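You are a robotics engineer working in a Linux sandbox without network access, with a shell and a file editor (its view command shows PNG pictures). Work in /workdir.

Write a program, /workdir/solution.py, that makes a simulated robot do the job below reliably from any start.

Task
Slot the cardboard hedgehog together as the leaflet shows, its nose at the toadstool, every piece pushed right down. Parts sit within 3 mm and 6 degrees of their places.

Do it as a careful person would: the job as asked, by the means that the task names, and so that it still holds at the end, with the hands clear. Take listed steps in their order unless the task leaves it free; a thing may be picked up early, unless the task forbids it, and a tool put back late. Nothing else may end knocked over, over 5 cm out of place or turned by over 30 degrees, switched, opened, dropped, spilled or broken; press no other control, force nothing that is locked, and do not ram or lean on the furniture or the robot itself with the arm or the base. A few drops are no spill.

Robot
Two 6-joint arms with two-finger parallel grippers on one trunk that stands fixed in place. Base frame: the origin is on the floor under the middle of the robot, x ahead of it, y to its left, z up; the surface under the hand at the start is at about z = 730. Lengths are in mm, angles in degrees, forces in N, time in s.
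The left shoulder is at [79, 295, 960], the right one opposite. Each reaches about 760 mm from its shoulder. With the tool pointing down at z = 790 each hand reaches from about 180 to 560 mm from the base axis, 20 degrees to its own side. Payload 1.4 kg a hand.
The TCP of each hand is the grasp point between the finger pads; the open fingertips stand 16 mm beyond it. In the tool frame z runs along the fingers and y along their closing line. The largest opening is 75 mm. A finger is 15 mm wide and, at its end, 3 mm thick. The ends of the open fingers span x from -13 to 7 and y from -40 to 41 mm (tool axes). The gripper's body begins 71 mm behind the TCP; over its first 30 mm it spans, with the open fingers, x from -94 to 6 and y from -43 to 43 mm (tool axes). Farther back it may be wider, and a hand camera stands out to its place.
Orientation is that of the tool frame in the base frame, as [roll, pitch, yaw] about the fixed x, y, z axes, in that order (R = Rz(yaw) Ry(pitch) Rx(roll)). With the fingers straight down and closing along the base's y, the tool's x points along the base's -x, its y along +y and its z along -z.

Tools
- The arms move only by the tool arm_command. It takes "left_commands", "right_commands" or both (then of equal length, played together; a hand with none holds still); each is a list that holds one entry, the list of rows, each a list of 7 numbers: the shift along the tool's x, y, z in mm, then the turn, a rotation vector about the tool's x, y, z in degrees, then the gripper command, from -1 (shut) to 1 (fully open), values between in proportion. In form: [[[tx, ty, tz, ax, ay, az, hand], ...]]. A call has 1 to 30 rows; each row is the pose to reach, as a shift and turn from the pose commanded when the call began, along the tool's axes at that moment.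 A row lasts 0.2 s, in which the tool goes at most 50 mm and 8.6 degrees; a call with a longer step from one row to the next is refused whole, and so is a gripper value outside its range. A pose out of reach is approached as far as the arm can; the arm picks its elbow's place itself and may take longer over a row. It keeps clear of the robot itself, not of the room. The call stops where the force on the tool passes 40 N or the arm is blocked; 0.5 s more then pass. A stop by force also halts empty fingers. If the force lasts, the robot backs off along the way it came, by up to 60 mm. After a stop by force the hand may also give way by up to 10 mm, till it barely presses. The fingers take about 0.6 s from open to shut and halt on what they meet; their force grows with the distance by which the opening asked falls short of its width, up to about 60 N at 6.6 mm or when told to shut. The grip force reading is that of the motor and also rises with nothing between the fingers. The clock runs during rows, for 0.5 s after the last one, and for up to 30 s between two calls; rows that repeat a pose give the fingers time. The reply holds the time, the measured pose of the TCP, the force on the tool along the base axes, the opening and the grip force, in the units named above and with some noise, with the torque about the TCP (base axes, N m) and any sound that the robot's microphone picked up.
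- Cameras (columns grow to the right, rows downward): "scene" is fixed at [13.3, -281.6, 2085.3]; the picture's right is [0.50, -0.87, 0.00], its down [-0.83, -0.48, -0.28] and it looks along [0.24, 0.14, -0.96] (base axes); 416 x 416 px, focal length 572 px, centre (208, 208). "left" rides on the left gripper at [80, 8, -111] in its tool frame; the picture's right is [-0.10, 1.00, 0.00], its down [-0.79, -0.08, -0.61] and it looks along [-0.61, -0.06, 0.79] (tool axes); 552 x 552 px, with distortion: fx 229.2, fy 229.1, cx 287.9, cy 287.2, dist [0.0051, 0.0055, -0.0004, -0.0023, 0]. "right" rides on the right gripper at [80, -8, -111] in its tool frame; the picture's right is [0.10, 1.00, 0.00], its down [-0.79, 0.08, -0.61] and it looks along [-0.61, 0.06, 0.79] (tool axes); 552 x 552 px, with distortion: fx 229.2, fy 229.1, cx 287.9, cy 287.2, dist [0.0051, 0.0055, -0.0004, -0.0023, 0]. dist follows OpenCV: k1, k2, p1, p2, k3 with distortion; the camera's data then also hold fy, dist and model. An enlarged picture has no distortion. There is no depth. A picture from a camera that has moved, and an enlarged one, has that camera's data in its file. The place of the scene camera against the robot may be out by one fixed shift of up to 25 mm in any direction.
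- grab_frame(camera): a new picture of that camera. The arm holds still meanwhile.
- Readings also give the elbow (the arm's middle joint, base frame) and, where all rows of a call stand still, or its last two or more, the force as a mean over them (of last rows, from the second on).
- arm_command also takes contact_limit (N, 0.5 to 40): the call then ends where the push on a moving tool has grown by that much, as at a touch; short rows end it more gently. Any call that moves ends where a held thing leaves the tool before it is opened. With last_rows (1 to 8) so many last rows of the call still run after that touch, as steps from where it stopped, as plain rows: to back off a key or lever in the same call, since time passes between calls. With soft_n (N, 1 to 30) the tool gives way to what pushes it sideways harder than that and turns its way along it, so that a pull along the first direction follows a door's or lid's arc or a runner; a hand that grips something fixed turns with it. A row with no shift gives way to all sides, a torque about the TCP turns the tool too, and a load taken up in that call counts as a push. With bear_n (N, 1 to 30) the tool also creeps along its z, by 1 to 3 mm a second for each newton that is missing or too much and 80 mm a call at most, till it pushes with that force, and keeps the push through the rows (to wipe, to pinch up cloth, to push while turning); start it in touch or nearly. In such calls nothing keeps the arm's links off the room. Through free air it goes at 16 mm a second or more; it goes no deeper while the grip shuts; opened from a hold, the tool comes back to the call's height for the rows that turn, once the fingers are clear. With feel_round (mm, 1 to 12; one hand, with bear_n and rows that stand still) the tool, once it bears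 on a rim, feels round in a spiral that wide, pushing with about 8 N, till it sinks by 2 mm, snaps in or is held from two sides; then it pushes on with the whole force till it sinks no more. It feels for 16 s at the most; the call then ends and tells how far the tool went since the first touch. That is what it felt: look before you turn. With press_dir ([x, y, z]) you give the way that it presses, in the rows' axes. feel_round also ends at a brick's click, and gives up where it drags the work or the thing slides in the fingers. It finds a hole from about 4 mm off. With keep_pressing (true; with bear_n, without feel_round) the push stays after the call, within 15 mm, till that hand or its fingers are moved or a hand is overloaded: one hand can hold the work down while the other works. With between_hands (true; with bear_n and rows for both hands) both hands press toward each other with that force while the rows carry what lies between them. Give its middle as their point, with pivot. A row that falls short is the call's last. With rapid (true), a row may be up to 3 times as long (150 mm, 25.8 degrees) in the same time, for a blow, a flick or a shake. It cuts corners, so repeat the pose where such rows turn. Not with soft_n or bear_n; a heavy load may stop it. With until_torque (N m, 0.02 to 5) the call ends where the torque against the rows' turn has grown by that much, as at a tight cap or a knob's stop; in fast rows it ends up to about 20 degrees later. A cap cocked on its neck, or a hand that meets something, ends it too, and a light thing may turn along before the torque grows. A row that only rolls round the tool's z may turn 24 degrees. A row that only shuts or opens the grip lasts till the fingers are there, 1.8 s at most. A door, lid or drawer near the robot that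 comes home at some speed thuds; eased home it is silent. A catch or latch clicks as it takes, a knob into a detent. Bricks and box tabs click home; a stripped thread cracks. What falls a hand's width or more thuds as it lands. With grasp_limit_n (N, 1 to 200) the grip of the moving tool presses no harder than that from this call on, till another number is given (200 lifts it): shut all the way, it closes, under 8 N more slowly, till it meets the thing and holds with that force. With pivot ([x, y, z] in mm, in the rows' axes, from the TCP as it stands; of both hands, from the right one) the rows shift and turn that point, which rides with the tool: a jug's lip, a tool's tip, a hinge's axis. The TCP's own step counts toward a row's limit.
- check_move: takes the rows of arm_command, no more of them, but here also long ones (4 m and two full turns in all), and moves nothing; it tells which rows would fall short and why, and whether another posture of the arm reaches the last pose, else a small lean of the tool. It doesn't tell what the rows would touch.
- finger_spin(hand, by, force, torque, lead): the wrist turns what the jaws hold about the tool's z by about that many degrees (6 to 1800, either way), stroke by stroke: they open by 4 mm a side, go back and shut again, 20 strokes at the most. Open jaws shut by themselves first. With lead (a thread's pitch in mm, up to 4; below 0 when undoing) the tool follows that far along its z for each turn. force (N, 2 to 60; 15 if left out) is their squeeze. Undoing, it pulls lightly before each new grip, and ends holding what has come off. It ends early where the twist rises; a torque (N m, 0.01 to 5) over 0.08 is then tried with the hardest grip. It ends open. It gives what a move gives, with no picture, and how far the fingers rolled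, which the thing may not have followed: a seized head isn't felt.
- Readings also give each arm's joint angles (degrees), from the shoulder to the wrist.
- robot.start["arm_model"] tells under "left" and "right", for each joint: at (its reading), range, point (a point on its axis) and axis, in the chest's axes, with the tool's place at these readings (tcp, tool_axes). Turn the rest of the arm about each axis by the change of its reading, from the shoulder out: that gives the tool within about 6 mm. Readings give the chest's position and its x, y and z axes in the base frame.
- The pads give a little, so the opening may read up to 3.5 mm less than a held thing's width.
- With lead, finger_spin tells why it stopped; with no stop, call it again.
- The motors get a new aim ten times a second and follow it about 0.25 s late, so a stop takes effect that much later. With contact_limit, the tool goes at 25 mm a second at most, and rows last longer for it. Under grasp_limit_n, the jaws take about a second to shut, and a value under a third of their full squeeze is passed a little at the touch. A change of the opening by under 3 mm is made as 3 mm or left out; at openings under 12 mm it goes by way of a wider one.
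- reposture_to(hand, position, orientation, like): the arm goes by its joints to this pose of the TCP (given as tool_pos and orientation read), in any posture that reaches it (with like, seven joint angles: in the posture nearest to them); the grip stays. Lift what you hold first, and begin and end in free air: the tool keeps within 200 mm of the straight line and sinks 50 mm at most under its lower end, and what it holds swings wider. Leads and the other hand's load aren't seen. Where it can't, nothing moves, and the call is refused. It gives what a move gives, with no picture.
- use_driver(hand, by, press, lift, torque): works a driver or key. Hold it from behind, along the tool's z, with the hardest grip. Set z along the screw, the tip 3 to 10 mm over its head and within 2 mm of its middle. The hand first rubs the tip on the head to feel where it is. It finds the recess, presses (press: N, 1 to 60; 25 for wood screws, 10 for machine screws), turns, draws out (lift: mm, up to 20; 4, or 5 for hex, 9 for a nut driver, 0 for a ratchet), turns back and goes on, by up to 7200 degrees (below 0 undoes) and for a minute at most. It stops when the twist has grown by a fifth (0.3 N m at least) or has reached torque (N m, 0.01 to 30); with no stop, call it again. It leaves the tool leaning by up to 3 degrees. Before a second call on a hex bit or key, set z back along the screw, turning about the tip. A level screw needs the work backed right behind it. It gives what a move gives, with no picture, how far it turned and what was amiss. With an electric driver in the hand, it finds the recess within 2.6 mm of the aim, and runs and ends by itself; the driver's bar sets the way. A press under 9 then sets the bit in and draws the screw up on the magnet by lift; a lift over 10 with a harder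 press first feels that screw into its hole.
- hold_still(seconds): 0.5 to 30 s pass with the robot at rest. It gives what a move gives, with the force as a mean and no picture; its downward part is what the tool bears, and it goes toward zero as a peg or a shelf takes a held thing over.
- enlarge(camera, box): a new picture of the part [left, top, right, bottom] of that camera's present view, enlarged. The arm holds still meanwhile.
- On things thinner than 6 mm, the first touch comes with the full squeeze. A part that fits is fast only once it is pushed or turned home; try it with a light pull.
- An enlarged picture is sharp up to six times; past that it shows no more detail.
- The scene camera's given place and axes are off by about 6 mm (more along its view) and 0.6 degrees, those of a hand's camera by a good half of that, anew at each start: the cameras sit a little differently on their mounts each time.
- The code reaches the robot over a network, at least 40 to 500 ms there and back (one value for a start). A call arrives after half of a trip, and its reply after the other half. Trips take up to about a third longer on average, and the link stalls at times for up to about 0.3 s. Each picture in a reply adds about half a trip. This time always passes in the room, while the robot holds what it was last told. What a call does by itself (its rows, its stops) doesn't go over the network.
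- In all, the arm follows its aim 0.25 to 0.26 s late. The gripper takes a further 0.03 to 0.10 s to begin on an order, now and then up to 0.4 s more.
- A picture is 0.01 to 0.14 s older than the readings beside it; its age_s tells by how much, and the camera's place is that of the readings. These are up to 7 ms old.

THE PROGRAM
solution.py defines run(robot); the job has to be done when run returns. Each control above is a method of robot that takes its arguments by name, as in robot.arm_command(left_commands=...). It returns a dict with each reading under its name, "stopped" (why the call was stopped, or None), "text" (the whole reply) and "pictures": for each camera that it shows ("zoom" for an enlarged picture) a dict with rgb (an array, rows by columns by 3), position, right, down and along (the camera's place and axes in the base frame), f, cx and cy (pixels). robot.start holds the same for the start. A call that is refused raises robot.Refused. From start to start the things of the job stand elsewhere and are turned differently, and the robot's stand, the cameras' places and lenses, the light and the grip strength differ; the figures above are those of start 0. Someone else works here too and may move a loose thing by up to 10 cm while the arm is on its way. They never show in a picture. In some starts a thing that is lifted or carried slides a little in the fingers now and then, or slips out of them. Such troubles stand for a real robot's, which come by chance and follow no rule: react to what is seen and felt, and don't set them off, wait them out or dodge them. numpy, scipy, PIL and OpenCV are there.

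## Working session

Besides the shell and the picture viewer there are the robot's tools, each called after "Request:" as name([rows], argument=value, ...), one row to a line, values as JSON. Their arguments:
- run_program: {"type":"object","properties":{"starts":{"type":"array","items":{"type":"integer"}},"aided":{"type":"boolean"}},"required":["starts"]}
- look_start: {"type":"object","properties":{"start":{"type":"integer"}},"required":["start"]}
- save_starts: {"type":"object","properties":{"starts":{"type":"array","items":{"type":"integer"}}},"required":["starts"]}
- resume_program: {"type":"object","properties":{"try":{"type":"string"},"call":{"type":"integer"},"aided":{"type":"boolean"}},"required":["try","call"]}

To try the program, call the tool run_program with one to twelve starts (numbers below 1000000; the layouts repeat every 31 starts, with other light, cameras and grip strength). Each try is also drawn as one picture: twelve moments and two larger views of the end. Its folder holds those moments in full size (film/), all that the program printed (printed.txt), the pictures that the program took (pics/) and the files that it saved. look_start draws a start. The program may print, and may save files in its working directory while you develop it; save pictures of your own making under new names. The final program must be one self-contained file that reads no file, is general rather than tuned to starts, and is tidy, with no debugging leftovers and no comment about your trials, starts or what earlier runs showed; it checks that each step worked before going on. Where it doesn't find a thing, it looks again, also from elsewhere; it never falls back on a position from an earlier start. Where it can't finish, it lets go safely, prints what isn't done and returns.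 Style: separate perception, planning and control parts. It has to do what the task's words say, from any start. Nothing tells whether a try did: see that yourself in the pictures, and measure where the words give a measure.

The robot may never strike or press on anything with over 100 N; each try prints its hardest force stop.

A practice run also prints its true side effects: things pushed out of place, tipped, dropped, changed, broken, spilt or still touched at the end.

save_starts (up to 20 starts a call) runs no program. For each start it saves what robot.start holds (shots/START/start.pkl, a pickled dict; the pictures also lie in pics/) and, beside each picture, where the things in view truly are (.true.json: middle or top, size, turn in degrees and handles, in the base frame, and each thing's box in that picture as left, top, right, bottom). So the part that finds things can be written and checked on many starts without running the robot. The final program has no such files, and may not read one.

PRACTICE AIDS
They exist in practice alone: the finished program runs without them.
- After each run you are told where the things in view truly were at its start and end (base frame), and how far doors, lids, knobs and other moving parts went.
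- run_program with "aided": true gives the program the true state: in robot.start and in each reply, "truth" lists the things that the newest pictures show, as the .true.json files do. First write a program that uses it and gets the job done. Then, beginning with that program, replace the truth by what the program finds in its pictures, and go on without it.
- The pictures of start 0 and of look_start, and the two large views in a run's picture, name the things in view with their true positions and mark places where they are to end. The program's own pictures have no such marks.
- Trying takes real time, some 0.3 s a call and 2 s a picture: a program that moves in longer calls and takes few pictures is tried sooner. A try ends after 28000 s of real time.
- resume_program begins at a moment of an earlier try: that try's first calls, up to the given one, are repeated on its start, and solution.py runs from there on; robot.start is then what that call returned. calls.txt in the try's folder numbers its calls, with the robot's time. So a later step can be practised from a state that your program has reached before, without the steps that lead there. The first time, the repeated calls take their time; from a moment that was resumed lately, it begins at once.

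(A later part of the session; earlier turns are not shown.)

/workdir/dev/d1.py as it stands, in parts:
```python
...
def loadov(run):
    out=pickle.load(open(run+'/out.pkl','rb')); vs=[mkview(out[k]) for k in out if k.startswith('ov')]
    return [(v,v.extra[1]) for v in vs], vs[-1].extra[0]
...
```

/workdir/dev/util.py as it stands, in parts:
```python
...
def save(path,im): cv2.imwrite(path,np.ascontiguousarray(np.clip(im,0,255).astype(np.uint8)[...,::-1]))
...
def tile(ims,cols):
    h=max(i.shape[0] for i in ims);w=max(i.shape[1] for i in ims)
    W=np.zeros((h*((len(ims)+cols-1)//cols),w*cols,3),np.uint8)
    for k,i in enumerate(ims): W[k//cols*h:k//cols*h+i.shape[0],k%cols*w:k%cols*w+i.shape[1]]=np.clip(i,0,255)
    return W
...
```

```bash
cd /workdir; sed -n 420,440p dev/c3_see.py; cat dev/c4_plan.py dev/c5_arm.py
```

```text
    for yaw in range(0, 360 if shape.high[0] + shape.low[0] > 1 else 180, 180 if length > 2 * width else 30):
        start = place @ pose(rotation=(0, 0, yaw)) @ pose((-(shape.low[0] + shape.high[0]) / 2, 0, 0))
        for size in (1, 0.4):
            steps = np.stack(np.meshgrid(*[np.arange(-2, 3)] * 3), -1).reshape(-1, 3) * size * (4, 2, 200 / reach)
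            places = np.array([start @ slid(np.eye(4), step) for step in steps])
            scores = outline_scores(shape, places, views)
            start = places[scores.argmax()]
        best = max(best, (scores.max(), start), key=lambda entry: entry[0])
    return best


def recognise(names, views, known):
    """Finds the named pieces standing on the mat; gives (name, pose) for those that are there."""
    footprints = find_footprints(views, known)
    table = [{name: match_shape(SHAPES[name], footprint, views) for name in set(names)} for footprint in footprints]
    scores = np.array([[row[name][0] for name in names] for row in table]).reshape(-1, len(names))
    recognise.last = table
    return [(names[k], table[i][names[k]][1]) for i, k in zip(*linear_sum_assignment(-scores)) if scores[i, k] > 0.25]

# ======================================================================================
# Planning
# ======================================================================================

DOWN = np.diag([-1.0, 1, -1])
PAD = np.array([(x, 0, z) for x in (-4.5, 0.5, 5.5) for z in (15, 11, 7, 4)])
OPEN_TO_TAKE, OPEN_TO_LEAVE = 22.0, 12.0
FAR = 15.0

Plan = namedtuple("Plan", "score piece seat arm grip")


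def facing(position, yaw=0.0, tilt=0.0):
    """A hand that points down, tilted forward by 'tilt' towards the heading 'yaw'."""
    return pose(position, turn((0, 0, yaw)) @ turn((0, -tilt, 0)) @ DOWN)


def clearance(points, things):
    """How far each set of points in a stack keeps from the mat, the leaflet behind it and the things, up to FAR."""
    result = np.minimum(np.minimum(points[..., 2], 115 - 0.9 * points[..., 0] + 0.42 * points[..., 2]), FAR)
    flat, nearest = points.reshape(-1, 3), result.reshape(-1)
    for slab, place in things:
        corners = carry(place, np.stack(np.meshgrid(*zip(slab.low - FAR, slab.high + FAR)), -1).reshape(-1, 3))
        near = np.flatnonzero(flat[:, 2] < corners[:, 2].max())
        near = near[((flat[near] > corners.min(0)) & (flat[near] < corners.max(0))).all(1)]
        nearest[near] = np.minimum(nearest[near], slab.distance(carry(inverse(place), flat[near])))
    return result.min(-1)


def arms_gap(arm, joints, other, other_joints):
    """For each posture of one arm, the least distance to any of the other arm's postures."""
    (a, a_radii), (b, b_radii) = arm.balls(joints), other.balls(other_joints)
    b, b_radii = b.reshape(-1, 3), np.tile(b_radii, b.size // 3 // len(b_radii))
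    return (np.linalg.norm(a[..., None, :] - b, axis=-1) - a_radii[:, None] - b_radii).min((-1, -2))


def grips_on(shape, tilts):
    """Hand poses in a piece's frame with the pads just fully on its faces, and how awkward each is."""
    middle = shape.face_points(2, 0).mean(0)
    offsets = np.array([0, -1, 1, -2, 2, -3, 3]) * (4 if shape.high[0] < 100 else 14)
    depths = np.arange(-140.0, 10)
    grips, costs = [], []
    for yaw in (0, 180):
        for tilt in tilts:
            through = facing(middle, yaw, tilt)
            for offset in offsets:
                pads = PAD + np.stack([0 * depths + offset, 0 * depths, depths], 1)[:, None]
                covered = (shape.beside(carry(through, pads)) < -0.3).all(1)
                if covered.any():
                    grips.append(through @ pose((offset, 0, depths[covered.argmax()] + 1)))
                    aside = abs(carry(grips[-1], PAD.mean(0))[0] - middle[0])
                    costs.append(0.04 * abs(tilt - 10) + 6 * aside / shape.high[0])
    return np.array(grips), np.array(costs)


def plan_fitting(piece, seat, plinth, arms, things):
    """The best arm and grip to take a piece from where it stands to a seat, either way round if it is symmetric."""
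    grips, costs = grips_on(piece.shape, range(-20, 56, 5))
    room_to_take = clearance(carry(piece.pose @ grips, hand_points(OPEN_TO_TAKE)), things)
    ways = [seat] if seat.name == "flank" else [seat, seat._replace(pose=seat.pose @ pose(rotation=(0, 0, 180)))]
    plans = [Plan(-np.inf, piece, seat, None, None)]
    for way in ways:
        target = plinth @ way.pose
        room = np.minimum(room_to_take, clearance(carry(target @ grips, hand_points(OPEN_TO_LEAVE)), things))
        usable = np.flatnonzero(room > 0.5)
        stations = [piece.pose, raised(piece.pose, 35), target, raised(target, seat.depth + 15)]
        swing = np.linalg.norm(gap(piece.pose, target)[3:])
        for arm in arms if len(usable) else ():
            ease = arm.posture(np.array(stations)[:, None] @ grips[usable])[1].min(0)
            across = max(0, -arm.outward * (arm.calibration.kit @ piece.pose)[1, 3])
            score = np.minimum(ease, 15) + ease / 50 + 2 * np.minimum(room[usable], 3.5) - costs[usable] - swing / 90 - across / 40
            plans.append(Plan(score.max(), piece, way, arm, grips[usable[score.argmax()]]))
    return max(plans, key=lambda plan: plan.score)


def plan_step(pieces, seats, arms, scene):
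    """Shares out the pieces of one step of the leaflet among its seats."""
    table = {}
    for k, seat in enumerate(seats):
        earlier = [(SHAPES[s.name], scene.plinth @ s.pose) for s in seats[:k]]
        for piece in pieces:
            table[piece, k] = plan_fitting(piece, seat, scene.plinth, arms, scene.things(but=piece) + earlier)
    choices = [[table[piece, k] for k, piece in enumerate(order)] for order in permutations(pieces, min(len(pieces), len(seats)))]
    return max(choices, key=lambda plans: min(p.score for p in plans) + 0.1 * sum(p.score for p in plans))


def joint_path(corners, spacing=3.0):
    """Postures in even steps from the first corner through the others."""
    path = [corners[0]]
    for a, b in zip(corners, corners[1:]):
        count = int(np.ceil(np.abs(b - a).max() / spacing))
        path += [a + (b - a) * k / count for k in range(1, count + 1)]


def plan_route(arm, goal, body, things, other):
    """A way through joint space to the posture 'goal' that keeps the points 'body', which ride on the hand,
    clear of the things, and the arm clear of the other one. None if there is no such way."""
    ends = np.array([arm.joints, goal])
    hands = arm.hand_at(ends)
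    end_room = clearance(carry(hands, body), things)
    least_gap = min(25, arms_gap(arm, ends, other, other.joints).min() - 5)
    best = None
    for height in [-np.inf, *range(90, 331, 30)]:
        lifts = np.maximum(height - hands[:, 2, 3], 0)
        above = arm.posture(np.array([raised(hand, lift) for hand, lift in zip(hands, lifts)]), ends)[0]
        path = joint_path([ends[0], *above, goal], 1.5)
        along = arm.hand_at(path)
        apart = np.linalg.norm(along[:, None, :2, 3] - hands[:, :2, 3], axis=-1)
        wanted = np.minimum(FAR - 1, (end_room - 1.5 + 0.2 * apart).min(1))
        lack = max((wanted - clearance(carry(along, body), things)).max(), least_gap - arms_gap(arm, path, other, other.joints).min())
        if lack <= 0:
            return path
        if lack < 6 and (best is None or lack < best[0]):
            best = lack, path


def looking_at(point, heading, elevation, distance):
    """The hand whose camera sees a point in the clear part of its picture, beside the fingers."""
    hand = facing((0, 0, 0), heading, 90 - elevation - 12)
    sight = turn((0, 0, heading)) @ turn((0, elevation, 0))[:, 0]
    hand[:3, 3] = point - distance * sight - hand[:3, :3] @ (80, 0, -111)
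    return hand


def plan_overview(arm, point, elevation):
    """The posture from which an arm looks down on a point, as nearly at the given elevation as it can."""
    options = [(heading, elevation + steeper, distance) for heading in range(-45, 46, 15)
               for steeper in (6, 0, -6, -12, -18) for distance in (370, 330)]
    postures, ease = arm.posture(np.array([looking_at(np.asarray(point, float), *option) for option in options]))
    cost = np.abs(np.array(options) - (0, elevation, 370)) @ [0.02, 0.1, 0.01]
    return postures[(np.minimum(ease, 5) - cost).argmax()]


def plan_posts(arm, subjects, things, other, other_postures):
    """Postures from which an arm sees the faces of the subjects, (shape, pose, blockers), the best first."""
    middle = np.mean([carry(place, (shape.low + shape.high) / 2) for shape, place, _ in subjects], 0)
    hands = np.array([looking_at(middle, heading, elevation, distance)
                      for heading in range(-120, 121, 15) for elevation in (35, 45, 55) for distance in (270, 350)])
    postures, ease = arm.posture(hands)
    room = arms_gap(arm, postures, other, other_postures)
    usable = (ease > 5) & (room > 20) & (hands[:, 2, 3] > 150)
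    posts = []
    for hand, posture, free in zip(hands[usable], postures[usable], room[usable]):
        if clearance(carry(hand, hand_points(0)), things) < FAR:
            continue
        eye = carry(hand, (80, 0, -111))
        worth = []
        for shape, place, blockers in subjects:
            local = carry(inverse(place), eye)
            rim = shape.rim_points(8) + (0, np.sign(local[1]) * shape.half, 0)
            slant = abs(local[1]) / np.linalg.norm(local)
            worth.append(np.sqrt(unblocked(eye, carry(place, rim), blockers, 0.5).mean()) * min(slant, 0.6) / 0.6)
        cost = np.linalg.norm(eye - middle) / 1500 + np.abs(posture - arm.joints).max() / 600 + max(60 - free, 0) / 200
        posts.append((min(worth) + 0.3 * np.mean(worth) - cost, posture))
    return [posture for _, posture in sorted(posts, key=lambda post: -post[0])]


# ======================================================================================
# Control: one arm
# ======================================================================================


class Trouble(Exception):
    """A step did not work."""


class Calibration:
    """Where an arm's camera truly is in the kit frame at given motor angles. The unknowns are the
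    joints' offsets, the camera's seat and the kit's place; every located picture refines them."""
    SPREAD = np.array([2.5] * 6 + [4, 4, 4, 0.5, 0.5, 0.5, 25, 25, 8, 0.2, 0.2, 4])

    def __init__(self, chain, seat, kit):
        self.chain, self.nominal_seat, self.nominal_kit = chain, seat, kit
        self.sightings = []
        self.values, self.covariance = np.zeros(18), np.diag(self.SPREAD ** 2)
        self.offsets, self.seat, self.kit = self.unpacked(self.values)

    def unpacked(self, values):
        return values[:6], nudged(self.nominal_seat, values[6:12]), nudged(self.nominal_kit, values[12:])

    def camera(self, joints):
        return inverse(self.kit) @ self.chain.links(joints + self.offsets)[0] @ self.seat

    def joints(self, camera, near, limits):
        """The motor angles that put the camera at a pose, and by how much they miss it."""
        joints, miss = self.chain.solve(self.kit @ camera @ inverse(self.seat), near + self.offsets, limits + self.offsets[:, None])
        return joints - self.offsets, miss

    def model(self, values, postures):
        offsets, seat, kit = self.unpacked(values)
        return inverse(kit) @ self.chain.links(postures + offsets)[0] @ seat

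    def learn(self, joints, camera):
        """Refits the model, and lets the camera's seat take up what is left over at this posture."""
        self.sightings = [s for s in self.sightings if np.abs(s[0] - joints).max() > 6][-19:] + [(joints, camera)]
        postures, cameras = map(np.array, zip(*self.sightings))
        self.values, _, self.covariance = robust_fit(
            lambda values: (gap(self.model(values, postures), cameras) * [1, 1, 1, 5, 5, 5]).ravel(),
            18, 2.0, self.SPREAD, self.values, rounds=3)
        self.offsets, self.seat, self.kit = self.unpacked(self.values)
        self.seat = self.seat @ inverse(self.camera(joints)) @ camera

    def doubt(self, joints):
        """By how many mm what the camera sees at this posture may be out of place."""
        postures = np.array([self.sightings[-1][0], joints])
        back = np.linalg.inv(self.model(self.values, postures))
        spots = np.array([carry(back @ self.model(self.values + error, postures), [(0, -130, 270)])
                          for error in np.linalg.cholesky(self.covariance).T])
        return 3 + 1.5 * np.linalg.norm(spots[:, 1] - spots[:, 0])


class Arm:
    """Moves an arm's hand to poses in the kit frame, and takes its pictures."""
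    STIFFNESS = np.radians([80, 80, 80, 10, 10, 10]) * 1000
    FRICTION = np.array([0.17, 0.2, 0.1, 0.1, 0.15, 0.15])
    PLAY = 0.1
    STRAIGHT_ELBOW = 22.0

    def __init__(self, robot, side, kit):
        self.robot, self.side = robot, side
        self.chain = Chain(robot.start, side)
        self.limits = self.chain.limits + [2, -2]
        self.limits[2, 0] = self.STRAIGHT_ELBOW
        self.heading, self.bias, self.slack = np.zeros(6), np.zeros(6), 0.0
        self.note(robot.start)
        self.aim, self.width = self.joints, self.opening
        self.lens = View(robot.start["pictures"][side])
        self.mount = inverse(self.tool) @ self.lens.reported
        self.outward = 1 if side == "left" else -1
        self.parking = np.array([-5.0 * self.outward, 0, 105, 60, 90, 0])
        self.calibration = Calibration(self.chain, self.mount, kit)
        self.fingers = inverse(self.mount)

    def note(self, reply):
        """Takes in the readings; those of the tool's pose are finer than those of the joints."""
        rotation = Rotation.from_euler("xyz", reply[self.side + "_orientation"], degrees=True).as_matrix()
        self.tool = pose(reply[self.side + "_tool_pos"], rotation)
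        rough = np.array(reply[self.side + "_joint angles"])[self.chain.used]
        self.joints = self.chain.solve(self.tool, rough, self.chain.limits + [-5, 5])[0]
        self.joints[0] += self.slack
        self.opening = reply[self.side + "_opening"]
        self.force = reply[self.side + "_wrist_force"]

    def hand_at(self, joints):
        return self.calibration.camera(joints) @ self.fingers

    @property
    def hand(self):
        return self.hand_at(self.joints)

    def posture(self, hands, near=None):
        """The joint angles for hand poses, and how many degrees they keep from the limits (negative: out of reach)."""
        if near is None:
            towards = (self.calibration.kit @ hands)[..., :3, 3] - self.chain.points[0]
            near = np.tile([0.0, 40, 80, 45, 90, 0], hands.shape[:-2] + (1,))
            near[..., 0] = -np.degrees(np.arctan2(towards[..., 1], towards[..., 0]))
        joints, miss = self.calibration.joints(hands @ inverse(self.fingers), near, self.limits)
        return joints, np.minimum(joints - self.limits[:, 0], self.limits[:, 1] - joints).min(-1) - miss

    def balls(self, joints):
        """Spheres that cover the arm in the base frame: centres and radii."""
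        tool, _, points = self.chain.links(joints)
        shoulder, elbow, wrist = (points[..., k, None, :] for k in (1, 2, 3))
        shares = np.linspace(0.2, 1, 5)[:, None]
        hand = carry(tool, [(-44, 0, -165), (-44, 0, -100), (65, 0, -120), (-18, 0, -38), (0, 0, 0)])
        centres = np.concatenate([shoulder + shares * (elbow - shoulder), elbow + shares * (wrist - elbow), hand], -2)
        return centres, np.array([45] * 10 + [50, 68, 48, 45, 20])

    def play(self, aims, widths=None):
        """Sends the motors through postures, one for each row, with the fingers at the widths."""
        widths = np.broadcast_to(np.minimum(self.width if widths is None else widths, 75), len(aims))
        for first in range(0, len(aims), 30):
            part, openings = np.array(aims[first:first + 30]), widths[first:first + 30]
            steps = inverse(self.chain.links(self.aim)[0]) @ self.chain.links(part)[0]
            rows = np.c_[steps[:, :3, 3], turn_of(steps[:, :3, :3]), openings / 37.5 - 1]
            reply = self.robot.arm_command(**{self.side + "_commands": [rows.tolist()]})
            self.note(reply)
            self.aim, self.width = part[-1], openings[-1]
            if reply["stopped"] or np.abs(self.aim - self.joints).max() > 9:
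                LOG('STOPPED', reply["stopped"], (self.aim - self.joints).round(1))
                self.aim = self.joints
                raise Trouble(f"the {self.side} arm was stopped")

    def follow(self, postures, width=None, bends=None, rest=1):
        """Goes through postures, each aimed a little beyond to overcome the joints' friction.
        What a move without load falls short is added to the aims that follow."""
        aims = []
        for step, posture in zip(np.diff([self.joints, *postures], axis=0), postures):
            self.heading = np.clip(self.heading + 16 * step, -1, 1)
            self.slack = np.clip(self.slack - step[0], -self.PLAY, self.PLAY)
            aims.append(posture + self.bias + self.heading * self.FRICTION)
        aims = list(np.array(aims) + (0 if bends is None else bends))
        self.play(self.within_row_limits(aims) + aims[-1:] * rest, width)
        if bends is None:
            self.bias = np.clip(0.9 * self.bias + 0.4 * np.clip(postures[-1] - self.joints, -0.6, 0.6), -1.5, 1.5)

    def within_row_limits(self, aims):
        rows, last = [], self.aim
        for aim in aims:
            step = gap(*self.chain.links(np.array([last, aim]))[0])
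            count = int(max(np.linalg.norm(step[:3]) / 42, np.linalg.norm(step[3:]) / 7.5)) + 1
            rows += [last + (aim - last) * k / count for k in range(1, count + 1)]
            last = aim
        return rows

    def trace(self, hands, forces=None, point=None, width=None, rest=1):
        """Takes the hand through poses. It pushes with the forces, through a point fixed to the hand."""
        hands = np.array(hands)
        postures, ease = self.posture(hands, self.joints)
        if ease.min() < -3:
            raise Trouble(f"the {self.side} arm can't reach far enough")
        bends = None
        if forces is not None:
            to_base = self.calibration.kit[:3, :3].T
            forces, levers = np.array(forces, float) @ to_base, hands[:, :3, :3] @ point @ to_base
            wrenches = np.c_[np.degrees(forces), np.cross(levers, forces)]
            bends = (wrenches[:, None] @ self.chain.forward(postures)[1])[:, 0] / self.STIFFNESS
        self.follow(postures, width, bends, rest)

    def move(self, goal, pace=25.0, width=None, rest=1):
        """Moves the hand in a straight line, by 'pace' mm a row."""
        start = self.hand
        step = gap(start, goal)
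        count = int(max(np.linalg.norm(step[:3]) / pace, np.linalg.norm(step[3:]) / 6)) + 1
        self.trace([between(start, goal, k / count) for k in range(1, count + 1)], width=width, rest=rest)

    def travel(self, path, width=None):
        """Runs along a planned route, slowly at both ends."""
        steps = gap(*(self.hand_at(part) for part in (path[:-1], path[1:])))
        length = np.r_[0, np.cumsum(np.maximum(np.linalg.norm(steps[:, :3], axis=1), 5 * np.linalg.norm(steps[:, 3:], axis=1)) + 1e-6)]
        shares = np.linspace(0, 1, int(length[-1] / 22) + 3)[1:]
        marks = length[-1] * (shares - 0.7 * np.sin(2 * np.pi * shares) / (2 * np.pi))
        self.follow(np.stack([np.interp(marks, length, column) for column in path.T], 1), width)

    def grip(self, width):
        self.play([self.aim] * 5, width)

    def pinch(self):
        """Shuts the fingers in stages, so that the arm has time to centre itself on the card."""
        self.play([self.aim] * 8, [15, 11.5, 8, 4.5, 0, 0, 0, 0])

    def shift_frame(self, origin):
        """Starts the calibration afresh, in a kit frame that stands at the pose 'origin' in the present one."""
        self.calibration = Calibration(self.chain, self.mount, self.calibration.kit @ origin)

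    def picture(self, focus=None):
        """A picture, enlarged on the points 'focus' if given, with the camera's pose as the calibration has it."""
        if focus is None:
            view = View(self.robot.grab_frame(camera=self.side)["pictures"][self.side])
        else:
            pixels, ahead = self.lens.project(focus, self.calibration.camera(self.joints))
            pixels = np.clip(pixels[ahead], 0, self.lens.size)
            half = np.clip(np.ptp(pixels, axis=0).max() / 2 + 12, 46, 170)
            middle = np.clip((pixels.min(0) + pixels.max(0)) / 2, half, self.lens.size - half)
            view = View(self.robot.enlarge(camera=self.side, box=np.r_[middle - half, middle + half].tolist())["pictures"]["zoom"])
        view.pose = self.calibration.camera(self.joints)
        return view
```

```bash
cd /workdir; cat dev/c6_build.py; echo ------; cat dev/h.py; echo -----; cat dev/t3.py; echo ----; cat dev/t5.py; echo ---; cat dev/d1.py dev/d2.py dev/mk.sh
```

```text
# ======================================================================================
# Control: the job
# ======================================================================================

AROUND_PLINTH = rectangle(-15, 0, 85, 140, 10)
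LEAN = 8.0
AHEAD = (450, 0, 750)


class Piece:
    def __init__(self, name, place):
        self.name, self.shape, self.pose = name, SHAPES[name], place
        self.seated = False


class Scene:
    """What is known of the things on the mat. The plinth is loose, and the seated pieces move with it."""

    def __init__(self):
        self.pieces, self.holders = [], []
        self.surroundings = [(block(260, 1000, 85), pose((-120, 0, 0)))]
        self.plinth, self.plinth_spread = np.eye(4), None

    def on_mat(self, but=None):
        return self.holders + [(piece.shape, piece.pose) for piece in self.pieces if piece is not but]

    def things(self, but=None):
        return [(PLINTH, self.plinth)] + self.on_mat(but) + self.surroundings

    def move_plinth(self, place, spread):
        for piece in self.pieces:
            if piece.seated:
                piece.pose = place @ inverse(self.plinth) @ piece.pose
        self.plinth, self.plinth_spread = place, np.hypot(spread, [0.08, 0.08, 0.04])

    def doubt_plinth(self, distance):
        self.plinth_spread = np.hypot(self.plinth_spread, np.array([1, 1, 0.4]) * distance)


class Builder:
    def __init__(self, robot):
        self.arms = [Arm(robot, side, pose(AHEAD)) for side in ("left", "right")]
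        self.scene = Scene()

    def other(self, arm):
        return self.arms[arm is self.arms[0]]

    def hands(self):
        return [part for arm in self.arms for part in hand_parts(arm.hand, arm.opening)]

    def look(self, arm, focus=None):
        """Takes a picture, and corrects the arm's calibration and the plinth's place by it.
        Gives the picture, or None if it doesn't show where it was taken."""
        scene, view, doubt = self.scene, arm.picture(focus), min(arm.calibration.doubt(arm.joints), 30)
        guess = view.pose
        fix = locate_camera(view, doubt, scene.plinth, scene.plinth_spread, scene.on_mat() + self.hands())
        if not fix:
            LOG(arm.side, 'look UNSOUND', round(doubt,1))
            keep(f'bad{len(OUT):03d}',view,(guess,doubt,scene.plinth,scene.plinth_spread,scene.on_mat() + self.hands()))
            return focus is not None and self.look(arm) or None
        LOG(arm.side, 'look', gap(guess, view.pose).round(1), 'doubt', round(doubt,1), round(np.linalg.norm(carry(guess,(0,-130,270))-carry(view.pose,(0,-130,270))),1), fix.rim_count, fix.grid_count, round(fix.rim_agreement,2), round(fix.grid_agreement,2), gap(np.eye(4), fix.plinth)[[0,1,5]].round(1))
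        arm.calibration.learn(arm.joints, view.pose)
        scene.move_plinth(fix.plinth, fix.spread)
        return view

    def look_at_plinth(self, arm):
        return self.look(arm, carry(self.scene.plinth, AROUND_PLINTH))

    def go(self, arm, posture, width=None, piece=None):
        """Takes an arm to a posture, round the things and the other arm."""
        body = hand_points(max(arm.opening, width or 0))
        if piece:
            body = np.r_[body, carry(inverse(arm.hand) @ piece.pose, piece.shape.rim_points(5))]
        path = plan_route(arm, posture, body, self.scene.things(but=piece), self.other(arm))
        if path is None:
            raise Trouble(f"the {arm.side} arm finds no free way")
        arm.travel(path, width)

    def search_plinth(self, arm):
        """Looks from several places till the plinth is in a picture; gives that and the camera's pose from the plinth."""
        for x, y in ((20, 40), (20, -100), (20, 200), (-80, 40), (120, 40)):
            self.go(arm, plan_overview(arm, (x, y * arm.outward, 0), 64), 75)
            view = arm.picture()
            guess = view.pose
            fix = max((camera_by_plinth(view, guess, 30, pose(rotation=(0, 0, yaw))) for yaw in (0, 180)), key=lambda f: f.rim_count)
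            LOG('search', arm.side, x, y, fix[3:], gap(guess, fix.camera).round(1), arm.joints.round())
            if fix.rim_count > 220 and fix.rim_agreement > 0.8:
                view.pose = inverse(fix.plinth) @ fix.camera
                return view, guess @ inverse(view.pose)
        raise Trouble("the plinth is nowhere to be seen")

    def find_bearings(self, arm):
        """Ties an arm's calibration to the kit. The first arm to do so also lays the kit frame on the mat's grid."""
        scene = self.scene
        view, seen_at = self.search_plinth(arm)
        first = scene.plinth_spread is None
        if first:
            scene.move_plinth(pose((*-grid_crossing(view), 0)), np.array([1.5, 1.5, 0.5]))
        origin = level(seen_at) @ inverse(scene.plinth)
        for shifted in self.arms if first else [arm]:
            shifted.shift_frame(origin)
        arm.calibration.learn(arm.joints, scene.plinth @ view.pose)
        if not self.look(arm):
            raise Trouble("the mat's grid can't be made out")

    def gauge_fingers(self, arm):
        """Finds where the fingers truly are before the arm's camera, with the bright plinth behind them."""
        for x in (-60, -45, -75):
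            self.go(arm, arm.posture(facing(self.scene.plinth[:3, 3] + (x, 30 * arm.outward, 130), 0, 10))[0], 75)
            self.look(arm)
            focus = carry(arm.hand, finger_edges(75)[0])
            shots = [(arm.picture(focus), arm.opening)]
            arm.grip(24)
            fingers, share = locate_fingers(shots + [(arm.picture(focus), arm.opening)], arm.fingers)
            LOG('fingers',gap(arm.fingers,fingers).round(2),share)
            if share > 0.6:
                arm.fingers = fingers
                return
        raise Trouble(f"the {arm.side} fingers can't be made out")

    def overviews(self, arm):
        """Pictures from above one half of the mat, each with what the hands hide in it."""
        sights = []
        for y, elevation in ((40, 64), (40, 48), (130, 64), (220, 64), (310, 64)):
            self.go(arm, plan_overview(arm, (-60, y * arm.outward, 0), elevation), 75)
            sights.append((self.look(arm), self.hands()))
            LOG('ov', arm.joints.round(), arm.calibration.camera(arm.joints)[:3,3].round())
        return [sight for sight in sights if sight[0]]

    def measure(self, piece, arms, spread):
        """Refines a piece's pose by close-ups; gives the share of its outline that each showed."""
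        corners = carry(piece.pose, piece.shape.rim_points(20))
        sights = [(arm.picture(corners), self.scene.things(but=piece) + self.hands()) for arm in arms]
        before = piece.pose
        piece.pose, error, shares = locate_piece(piece.shape, sights, piece.pose, spread)
        LOG('measure', piece.name, gap(before, piece.pose).round(1), error.round(2), np.round(shares, 2))
        for k,(v,bl) in enumerate(sights): keep(f'{len(OUT):03d}_{piece.name}',v,(piece.name,piece.pose))
        return shares


class Fitting:
    """The way of one piece from its holder to its seat: one arm carries it while the other watches."""

    def __init__(self, builder, plan):
        self.builder, self.scene = builder, builder.scene
        self.piece, self.seat, self.arm, self.grip = plan.piece, plan.seat, plan.arm, plan.grip
        self.watcher = builder.other(plan.arm)

    @property
    def target(self):
        return self.scene.plinth @ self.seat.pose

    def offset(self):
        """Where the held piece is in its seat's frame, as the hand tells it."""
        self.piece.pose = self.arm.hand @ inverse(self.grip)
        return gap(np.eye(4), inverse(self.target) @ self.piece.pose)

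    def sense(self):
        self.offset()
        self.builder.look(self.arm)
        LOG('  at', self.offset().round(1), self.arm.force)
        return self.offset()

    def steer(self, keys):
        """Takes the held piece through (pose, force) pairs in its seat's frame."""
        self.arm.trace([self.target @ place @ self.grip for place, _ in keys],
                       [self.target[:3, :3] @ force for _, force in keys], inverse(self.grip)[:3, 3])
        LOG('  steered', self.offset().round(1), self.arm.force)
        return self.offset()

    def post_watcher(self, sweep):
        """Stands the idle arm where it sees the piece go in and keeps clear of the working arm's postures 'sweep'."""
        watcher, shape, things = self.watcher, self.piece.shape, self.scene.things(but=self.piece)
        hover = raised(self.target, self.seat.depth + 16)
        subjects = [(shape, hover, things + hand_parts(hover @ self.grip, CARD)), (shape, self.target, things)]
        for posture in plan_posts(watcher, subjects, self.scene.things(), self.arm, sweep)[:6]:
            path = plan_route(watcher, posture, hand_points(watcher.opening), self.scene.things(), self.arm)
            if path is not None:
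                watcher.travel(path, width=OPEN_TO_LEAVE)
                LOG('post', watcher.side, watcher.hand[:3,3].round(), watcher.hand[:3,2].round(2), watcher.joints.round())
                return True
        return False

    def take(self):
        """Picks the piece out of its holder."""
        builder, arm, piece = self.builder, self.arm, self.piece
        builder.go(arm, arm.posture(raised(piece.pose, 45) @ self.grip)[0], OPEN_TO_TAKE)
        builder.look(arm)
        builder.measure(piece, [arm], [2, 2, 0.3, 1.5, 0.3, 1.5])
        arm.move(raised(piece.pose, 8) @ self.grip, pace=10)
        builder.look(arm)
        arm.move(piece.pose @ self.grip, pace=4)
        arm.pinch()
        if not 2.5 < arm.opening < 6.5:
            raise Trouble(f"the fingers missed the {piece.name}")
        builder.look(arm)
        LOG('took', gap(self.grip, inverse(piece.pose) @ arm.hand).round(1), arm.opening)
        self.grip = held_flat(inverse(piece.pose) @ arm.hand)
        arm.move(raised(arm.hand, 25), pace=5)
        self.offset()

    def check_grip(self):
        """Measures how the piece sits in the fingers, and where the plinth is."""
        self.scene.doubt_plinth(1.0)
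        self.builder.look_at_plinth(self.watcher)
        self.sense()
        self.builder.measure(self.piece, [self.watcher, self.arm], [2, 0.5, 2, 0.3, 2, 0.3])
        self.grip = inverse(self.piece.pose) @ self.arm.hand

    def enter_tabs(self, shove):
        """Tabs have no lead-in across the card. So the piece leans, dips one edge into the slot, slides that
        edge on to the slot's wall, where it drops in, and only then stands up."""
        depth, body, things = self.seat.depth, hand_points(CARD), self.scene.things(but=self.piece)

        def leaning(way, y, z, lean=LEAN):
            return pose((0, y, z), (-way * lean, 0, 0))

        def room(way):
            hand = self.target @ leaning(way, 0, depth - 4) @ self.grip
            ease = self.arm.posture(hand)[1]
            return clearance(carry(hand, body), things) + min(ease, 10) + ease / 100

        way = max((1, -1), key=room)
        self.line_up(leaning(way, -1.5 * way, depth + 4))
        self.glide(leaning(way, -1.5 * way, depth + 0.5))
        at = self.steer([(leaning(way, way * (3.5 * k - 1.5), depth - 1.5 * k), (0, way * shove * k, -push))
                         for k in (0, 0.35, 0.7, 1, 1) for push in (0.5, 0.5, 2, 2)])
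        return self.steer([(leaning(way, way * (1 - k), at[2] * (1 - k), LEAN * max(1 - 1.5 * k, 0)), (wag, way * shove * (1 - k), -2))
                           for k, wag in zip(np.linspace(0.1, 1, 10), 0.6 * np.sin(np.arange(10) * np.pi / 3))])

    def glide(self, place):
        """Moves the held piece freely to a pose in its seat's frame."""
        self.arm.move(self.target @ place @ self.grip, pace=3)
        LOG('  glided', place[:3,3].round(1), self.offset().round(1), self.arm.force)
        return self.offset()

    def line_up(self, place):
        """Brings the held piece to a pose in its seat's frame, as closely as the arm allows."""
        for _ in range(3):
            for _ in range(3):
                if np.abs(self.glide(place)[:2] - place[:2, 3]).max() < 0.7:
                    break
            if np.abs(self.sense()[:2] - place[:2, 3]).max() < 1.1:
                break

    def enter_slots(self):
        """Crossing slots have flared mouths, which guide the piece on its way straight down."""
        depth = self.seat.depth
        self.line_up(pose((0, 0, depth + 4)))
        for height in np.linspace(depth - 3, 2, round(depth / 6)):
            at = self.glide(pose((0, 0, height)))
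            if at[2] > height + 3:
                at = self.steer([(pose((2.5 * np.cos(a), 2.5 * np.sin(a), at[2] - 1)), (0, 0, -1)) for a in np.radians(np.arange(0, 721, 60))]
                                + [(pose((0, 0, at[2] - 2)), (0, 0, -1))])
                if at[2] > height + 3:
                    break
        return at

    def push_home(self, at):
        """Pushes the piece down where it has entered; tells whether it sits right down.
        A seat beyond the legs gets no push, which would tip the hedgehog over them."""
        if self.seat.pose[2, 3] > PLINTH_TOP and not LEG_SLOTS[1] < self.seat.pose[1, 3] < LEG_SLOTS[0]:
            return self.sense()[2] < 4.5
        self.steer([(pose((*at[:2], at[2] * k)), (0, 0, -1.5)) for k in (0.5, 0)] + [(pose((*at[:2], 0)), (0, 0, -3.5))] * 2)
        self.scene.doubt_plinth(2.0)
        at = self.sense()
        self.steer([(pose(at[:3]), (0, 0, -push)) for push in (2, 0.5)])
        return abs(at[2]) < 2 and np.abs(at[:2]).max() < 3.5

    def let_go(self):
        things = self.scene.things(but=self.piece)
        width = max((OPEN_TO_LEAVE, 16, 20), key=lambda w: min((w - CARD) / 2, clearance(carry(self.arm.hand, hand_points(w)), things)))
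        self.arm.grip(width)
        self.arm.move(raised(self.arm.hand, 45), pace=7)
        self.piece.pose, self.piece.seated = self.target, True
        self.scene.doubt_plinth(1.0)
        self.builder.look_at_plinth(self.watcher)
        self.builder.measure(self.piece, [self.watcher], [0.3, 0.03, 2, 0.1, 1, 0.1])

    def run(self):
        builder, arm, piece, depth = self.builder, self.arm, self.piece, self.seat.depth
        stations = [piece.pose, raised(piece.pose, 60), raised(self.target, depth + 40), self.target]
        stations = arm.posture(np.array(stations) @ self.grip)[0]
        posted = self.post_watcher(joint_path([arm.joints, stations[1], *stations], 8))
        if not posted:
            builder.go(self.watcher, self.watcher.parking)
        self.take()
        builder.go(arm, arm.posture(raised(self.target, depth + 16) @ self.grip)[0], piece=piece)
        if not posted and not self.post_watcher(joint_path([arm.joints, stations[-1]], 8)):
            raise Trouble("there is no place to watch from")
        for attempt in range(4):
            self.check_grip()
            at = self.enter_tabs(0.9 + 0.4 * attempt) if self.seat.pose[2, 3] < PLINTH_TOP else self.enter_slots()
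            if at[2] < depth / 2 and self.push_home(at):
                return self.let_go()
            LOG('RETRY')
            self.scene.doubt_plinth(3.0)
            arm.move(raised(arm.hand, depth + 14 - self.offset()[2]), pace=4)
        raise Trouble(f"the {piece.name} won't go in")


def held_flat(grip):
    """The grip with the piece lying flat between the pads."""
    across = grip[:3, 1] * np.sign(grip[1, 1])
    return pose(grip[:3, 3] * (1, 0, 1), turn(np.degrees(np.cross(across, (0, 1, 0)))) @ grip[:3, :3])

------
import pickle, glob, os, time, sys
np.set_printoptions(suppress=True,linewidth=170)
class Tap:
    def __init__(s,robot,n=0): s.r=robot; s.n=n; s.start=robot.start; s.Refused=robot.Refused
    def __getattr__(s,name):
        if name.startswith('__') or name=='r': raise AttributeError(name)
        f=getattr(s.r,name)
        def g(**k):
            s.n+=1
            return f(**k)
        return g
    def __getstate__(s): return dict(n=s.n)
def checkpoint(name,tap,state):
    import copyreg
    for c in list(globals().values()):
        if isinstance(c,type) and c.__module__==Tap.__module__: pass
    class P(pickle.Pickler):
        def persistent_id(self,o):
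            if isinstance(o,type) and globals().get(o.__name__) is o: return ('cls',o.__name__)
            if isinstance(o,Slab):
                for k,v in SHAPES.items():
                    if v is o: return ('shape',k)
    P(open(f'ck_{name}.pkl','wb')).dump((tap,state)); LOG('CK',name,'call',tap.n)
def restore(robot,path):
    class U(pickle.Unpickler):
        def persistent_load(self,p): return globals()[p[1]] if p[0]=='cls' else SHAPES[p[1]]
    tap,state=U(open(path,'rb')).load(); tap.r=robot; tap.start=robot.start; tap.Refused=robot.Refused
    return tap,state
OUT={}
def keep(name,v,extra=None):
    OUT[name]=dict(rgb=v.rgb.astype(np.uint8),pose=v.pose,focal=v.focal,centre=v.centre,dist=v.distortion,extra=extra)
def plain(o):
    if isinstance(o,Slab): return ('slab',o.outline,o.half*2)
    if isinstance(o,dict): return {k:plain(v) for k,v in o.items()}
    if isinstance(o,(list,tuple)): return [plain(v) for v in o]
    return o
def dump(): pickle.dump(plain(OUT),open('out.pkl','wb'))
View0={}
def watch(o,point,size):
    px=View0[o.side].project(np.array(point))[0]; h=size*229/np.linalg.norm(point-View0[o.side].pose[:3,3])/2
    return o.zoom([px[0]-h,px[1]-h,px[0]+h,px[1]+h])
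KP=np.radians([80,80,80,10,10,10])*1000
def give(a,q,hand,point,force):
    tool,J=a.chain.forward(q)
    M=np.cross(np.asarray(point)-hand[:3,3],force)
    return (np.degrees(J[:3].T@np.asarray(force,float))+J[3:].T@M)/KP
_LF=[]
def LOG(*a):
    if not _LF: _LF.append(open('log.txt','w'))
    print(*[str(x).replace('np.int64','').replace('np.float64','') for x in a],file=_LF[0],flush=True)
-----
HOME=[('leg arch',25,310,0),('leg arch',25,-310,0),('flank',-125,0,90),('flank',-180,0,90),('ears',25,265,0),('yellow rib',25,220,0),('orange rib',25,175,0),('nose',25,-175,0),('orange rib',25,-220,0),
('toadstool',-140,310,0),('red rib',-140,265,0),('brown rib',-140,175,0),('red rib',-140,-175,0),('yellow rib',-140,-220,0),('brown rib',-140,-265,0),('apple',-140,-310,0)]
def run(robot):
  try:
    if RESUME:
        robot,(b,first)=restore(robot,RESUME)
    else:
        robot=Tap(robot); first=0
        b=Builder(robot)
        for a in b.arms: b.go(a,a.parking)
        for a in b.arms:
            b.find_bearings(a); b.gauge_fingers(a)
            for k,v in enumerate(b.overviews(a)): keep(f'ov_{a.side}{k}',v,(b.scene.plinth,hand_parts(v.pose@a.fingers,75)))
        for n,x,y,a in HOME:
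            T=b.scene.plinth@pose((x,y,0),(0,0,a))
            b.scene.pieces.append(Piece(n,T)); b.scene.holders.append((HOLDERS[n],T))
        b.scene.uncharted=[]
    for k,seats in enumerate(LEAFLET):
        if k<first or k>=LAST: continue
        checkpoint(str(k),robot,(b,k))
        for plan in plan_step([p for p in b.scene.pieces if p.name==seats[0].name],seats,b.arms,b.scene):
            LOG('=====',plan.piece.name,plan.arm.side,round(plan.score,1),carry(plan.grip,(0,0,16)).round(),plan.grip[:3,2].round(2))
            Fitting(b,plan).run()
  except Trouble as t: print('TROUBLE',t)
  finally:
    dump(); sys.stdout.flush()
RESUME=None
LAST=99
----

def run(robot):
  try:
        b=Builder(robot)
        for a in b.arms: b.go(a,a.parking)
        for a in b.arms:
            b.find_bearings(a)
            for k,(v,bl) in enumerate(b.overviews(a)): keep(f'ov_{a.side}{k}',v,(b.scene.plinth,bl))
            b.gauge_fingers(a); b.go(a,a.parking)
            LOG('calib',a.calibration.values.round(1),gap(np.eye(4),a.calibration.kit@b.scene.plinth).round(1))
  except Trouble as t: print('TROUBLE',t)
  finally:
    dump(); sys.stdout.flush()
---
import sys,time; sys.path.insert(0,'/workdir/dev')
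from util import *
def loadov(run):
    out=pickle.load(open(run+'/out.pkl','rb')); vs=[mkview(out[k]) for k in out if k.startswith('ov')]
    return [(v,v.extra[1]) for v in vs], vs[-1].extra[0]
if __name__=='__main__':
    ims=[]
    for s in (13,20,0,3):
        sights,plinth=loadov(f'runs/027_start{s}')
        points=lattice((-240,-370),(130,370),1,10)
        votes=sum(is_mat(v.colours(points)).astype(int) for v,_ in sights)
        im=np.zeros(votes.shape+(3,),np.uint8); im[...]=(votes*25)[...,None]; im[votes==0]=(255,0,0); im[votes==1]=(255,255,0); im[votes==2]=(0,120,255)
        ims.append(im)
    save('pics/m.png',tile(ims,4))
from d1 import *
HOME=[('leg arch',25,310,0),('leg arch',25,-310,0),('flank',-125,0,90),('flank',-180,0,90),('ears',25,265,0),('yellow rib',25,220,0),('orange rib',25,175,0),('nose',25,-175,0),('orange rib',25,-220,0),
('toadstool',-140,310,0),('red rib',-140,265,0),('brown rib',-140,175,0),('red rib',-140,-175,0),('yellow rib',-140,-220,0),('brown rib',-140,-265,0),('apple',-140,-310,0)]
names=[s.name for st in LEAFLET for s in st]
V='-v' in sys.argv
for run in [a for a in sys.argv[1:] if a[0]!='-']:
    sights,plinth=loadov(run); t=time.time()
    found=recognise(names,[v for v,_ in sights],[(PLINTH,plinth)]); t=time.time()-t
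    rows=[]
    for n,x,y,a in HOME:
        T=plinth@pose((x,y,0),(0,0,a))
        row=min(recognise.last,key=lambda r:np.linalg.norm(r[n][1][:2,3]-T[:2,3]))
        got=min(found,key=lambda f:np.linalg.norm(f[1][:2,3]-T[:2,3])); g=gap(np.eye(4),inverse(T)@got[1])[[0,1,5]]
        if n!='flank': g[2]=(g[2]+90)%180-90
        other=max((v[0],k) for k,v in row.items() if k!=n)
        rows.append((row[n][0],row[n][0]-other[0],*np.abs(g),got[0]==n))
        if V or got[0]!=n: print(f'   {n:11s}',got[0]==n,round(row[n][0],2),other[1],round(other[0],2),g.round(1))
    r=np.array(rows); print(run[-8:],len(recognise.last),len(found),int(r[:,5].sum()),'min score/margin',r[:,:2].min(0).round(2),'max err',r[:,2:5].max(0).round(1),round(t,1),'s')
#!/bin/bash
cd /workdir; cat dev/c[0-9]_*.py "$@" > solution.py; python3 -m py_compile solution.py
```

```bash
cd /workdir; cat dev/util.py; python3 - <<'E'
import sys; sys.path.insert(0,'dev')
from d1 import *
s,p=loadov('runs/027_start0')
save('pics/m.png',tile([v.rgb.astype(np.uint8) for v,_ in s][:10],4))
print(len(s))
E
```

```text
import glob, pickle, sys, os, json
import numpy as np, cv2
np.set_printoptions(suppress=True,linewidth=170)
src=''.join(open(f).read() for f in sorted(glob.glob('/workdir/dev/c[0-9]_*.py')))
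open('/workdir/dev/_core.py','w').write(src)
sys.path.insert(0,'/workdir/dev')
from _core import *
def unplain(o):
    if isinstance(o,(tuple,list)):
        if len(o)==3 and isinstance(o[0],str) and o[0]=='slab': return Slab(o[1],o[2])
        return [unplain(v) for v in o]
    return o
def LOG(*a): pass
import _core; _core.LOG=LOG
def mkview(d):
    v=View(dict(rgb=d['rgb'],right=[1,0,0],down=[0,1,0],along=[0,0,1],position=[0,0,0],f=d['focal'][0],fy=d['focal'][1],cx=d['centre'][0]+.5,cy=d['centre'][1]+.5,dist=d['dist']))
    v.pose=d['pose']; v.extra=unplain(d.get('extra')); return v
def save(path,im): cv2.imwrite(path,np.ascontiguousarray(np.clip(im,0,255).astype(np.uint8)[...,::-1]))
def rect(v,T,u0,u1,v0,v1,res,axes=(0,2),off=0,gain=1.5,du=10):
    a,b=np.meshgrid(u0+(np.arange(int((u1-u0)/res))+.5)*res,v1-(np.arange(int((v1-v0)/res))+.5)*res)
    X=np.full(a.shape+(3,),float(off)); X[...,axes[0]]=a; X[...,axes[1]]=b
    px,ok=v.project(carry(T,X)); px[~ok]=-10
    im=cv2.remap(v.rgb,px.astype(np.float32),None,cv2.INTER_CUBIC)
    im=np.ascontiguousarray((255*np.clip(im/255,0,1)**(1/gain)).astype(np.uint8))
    if du:
      for u in range(-400,400,du):
        x=int(round((u-u0)/res-.5))
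        if 0<=x<im.shape[1]: im[::4,x]=(0,255,255); cv2.putText(im,str(u),(x+2,10),0,0.33,(255,255,255))
        y=int(round((v1-u)/res-.5))
        if 0<=y<im.shape[0]: im[y,::4]=(0,255,255); cv2.putText(im,str(u),(0,y-2),0,0.33,(255,255,255))
    return im
def tile(ims,cols):
    h=max(i.shape[0] for i in ims);w=max(i.shape[1] for i in ims)
    W=np.zeros((h*((len(ims)+cols-1)//cols),w*cols,3),np.uint8)
    for k,i in enumerate(ims): W[k//cols*h:k//cols*h+i.shape[0],k%cols*w:k%cols*w+i.shape[1]]=np.clip(i,0,255)
    return W
def lastrun(k=1): return sorted(glob.glob('/workdir/runs/*/'))[-k]
def draw(v,slab,T,scale=1,gamma=.6,seen=None,r=None):
    im=cv2.resize((255*(v.rgb/255)**gamma).astype(np.uint8),None,fx=scale,fy=scale,interpolation=cv2.INTER_CUBIC)
    P=lambda q:tuple((((q+.5)*scale-.5)*16).round().astype(int))
    for (p,d),col in zip(piece_edges(slab,carry(inverse(T),v.pose[:3,3]),1.5),((0,255,255),(255,0,255))):
        for q in v.project(carry(T,p))[0]:
            if np.abs(q).max()<3000: cv2.circle(im,P(q),8,col,-1,cv2.LINE_AA,4)
    if seen:
        k=0
        for s in seen:
            rr=r[k:k+len(s[1])];k+=len(s[1])
            if s[0] is v:
                for q,e in zip(s[2],rr): cv2.circle(im,P(q),12,(255,255,0) if abs(e)<2 else (255,0,0),-1,cv2.LINE_AA,4)
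    return im
10
```

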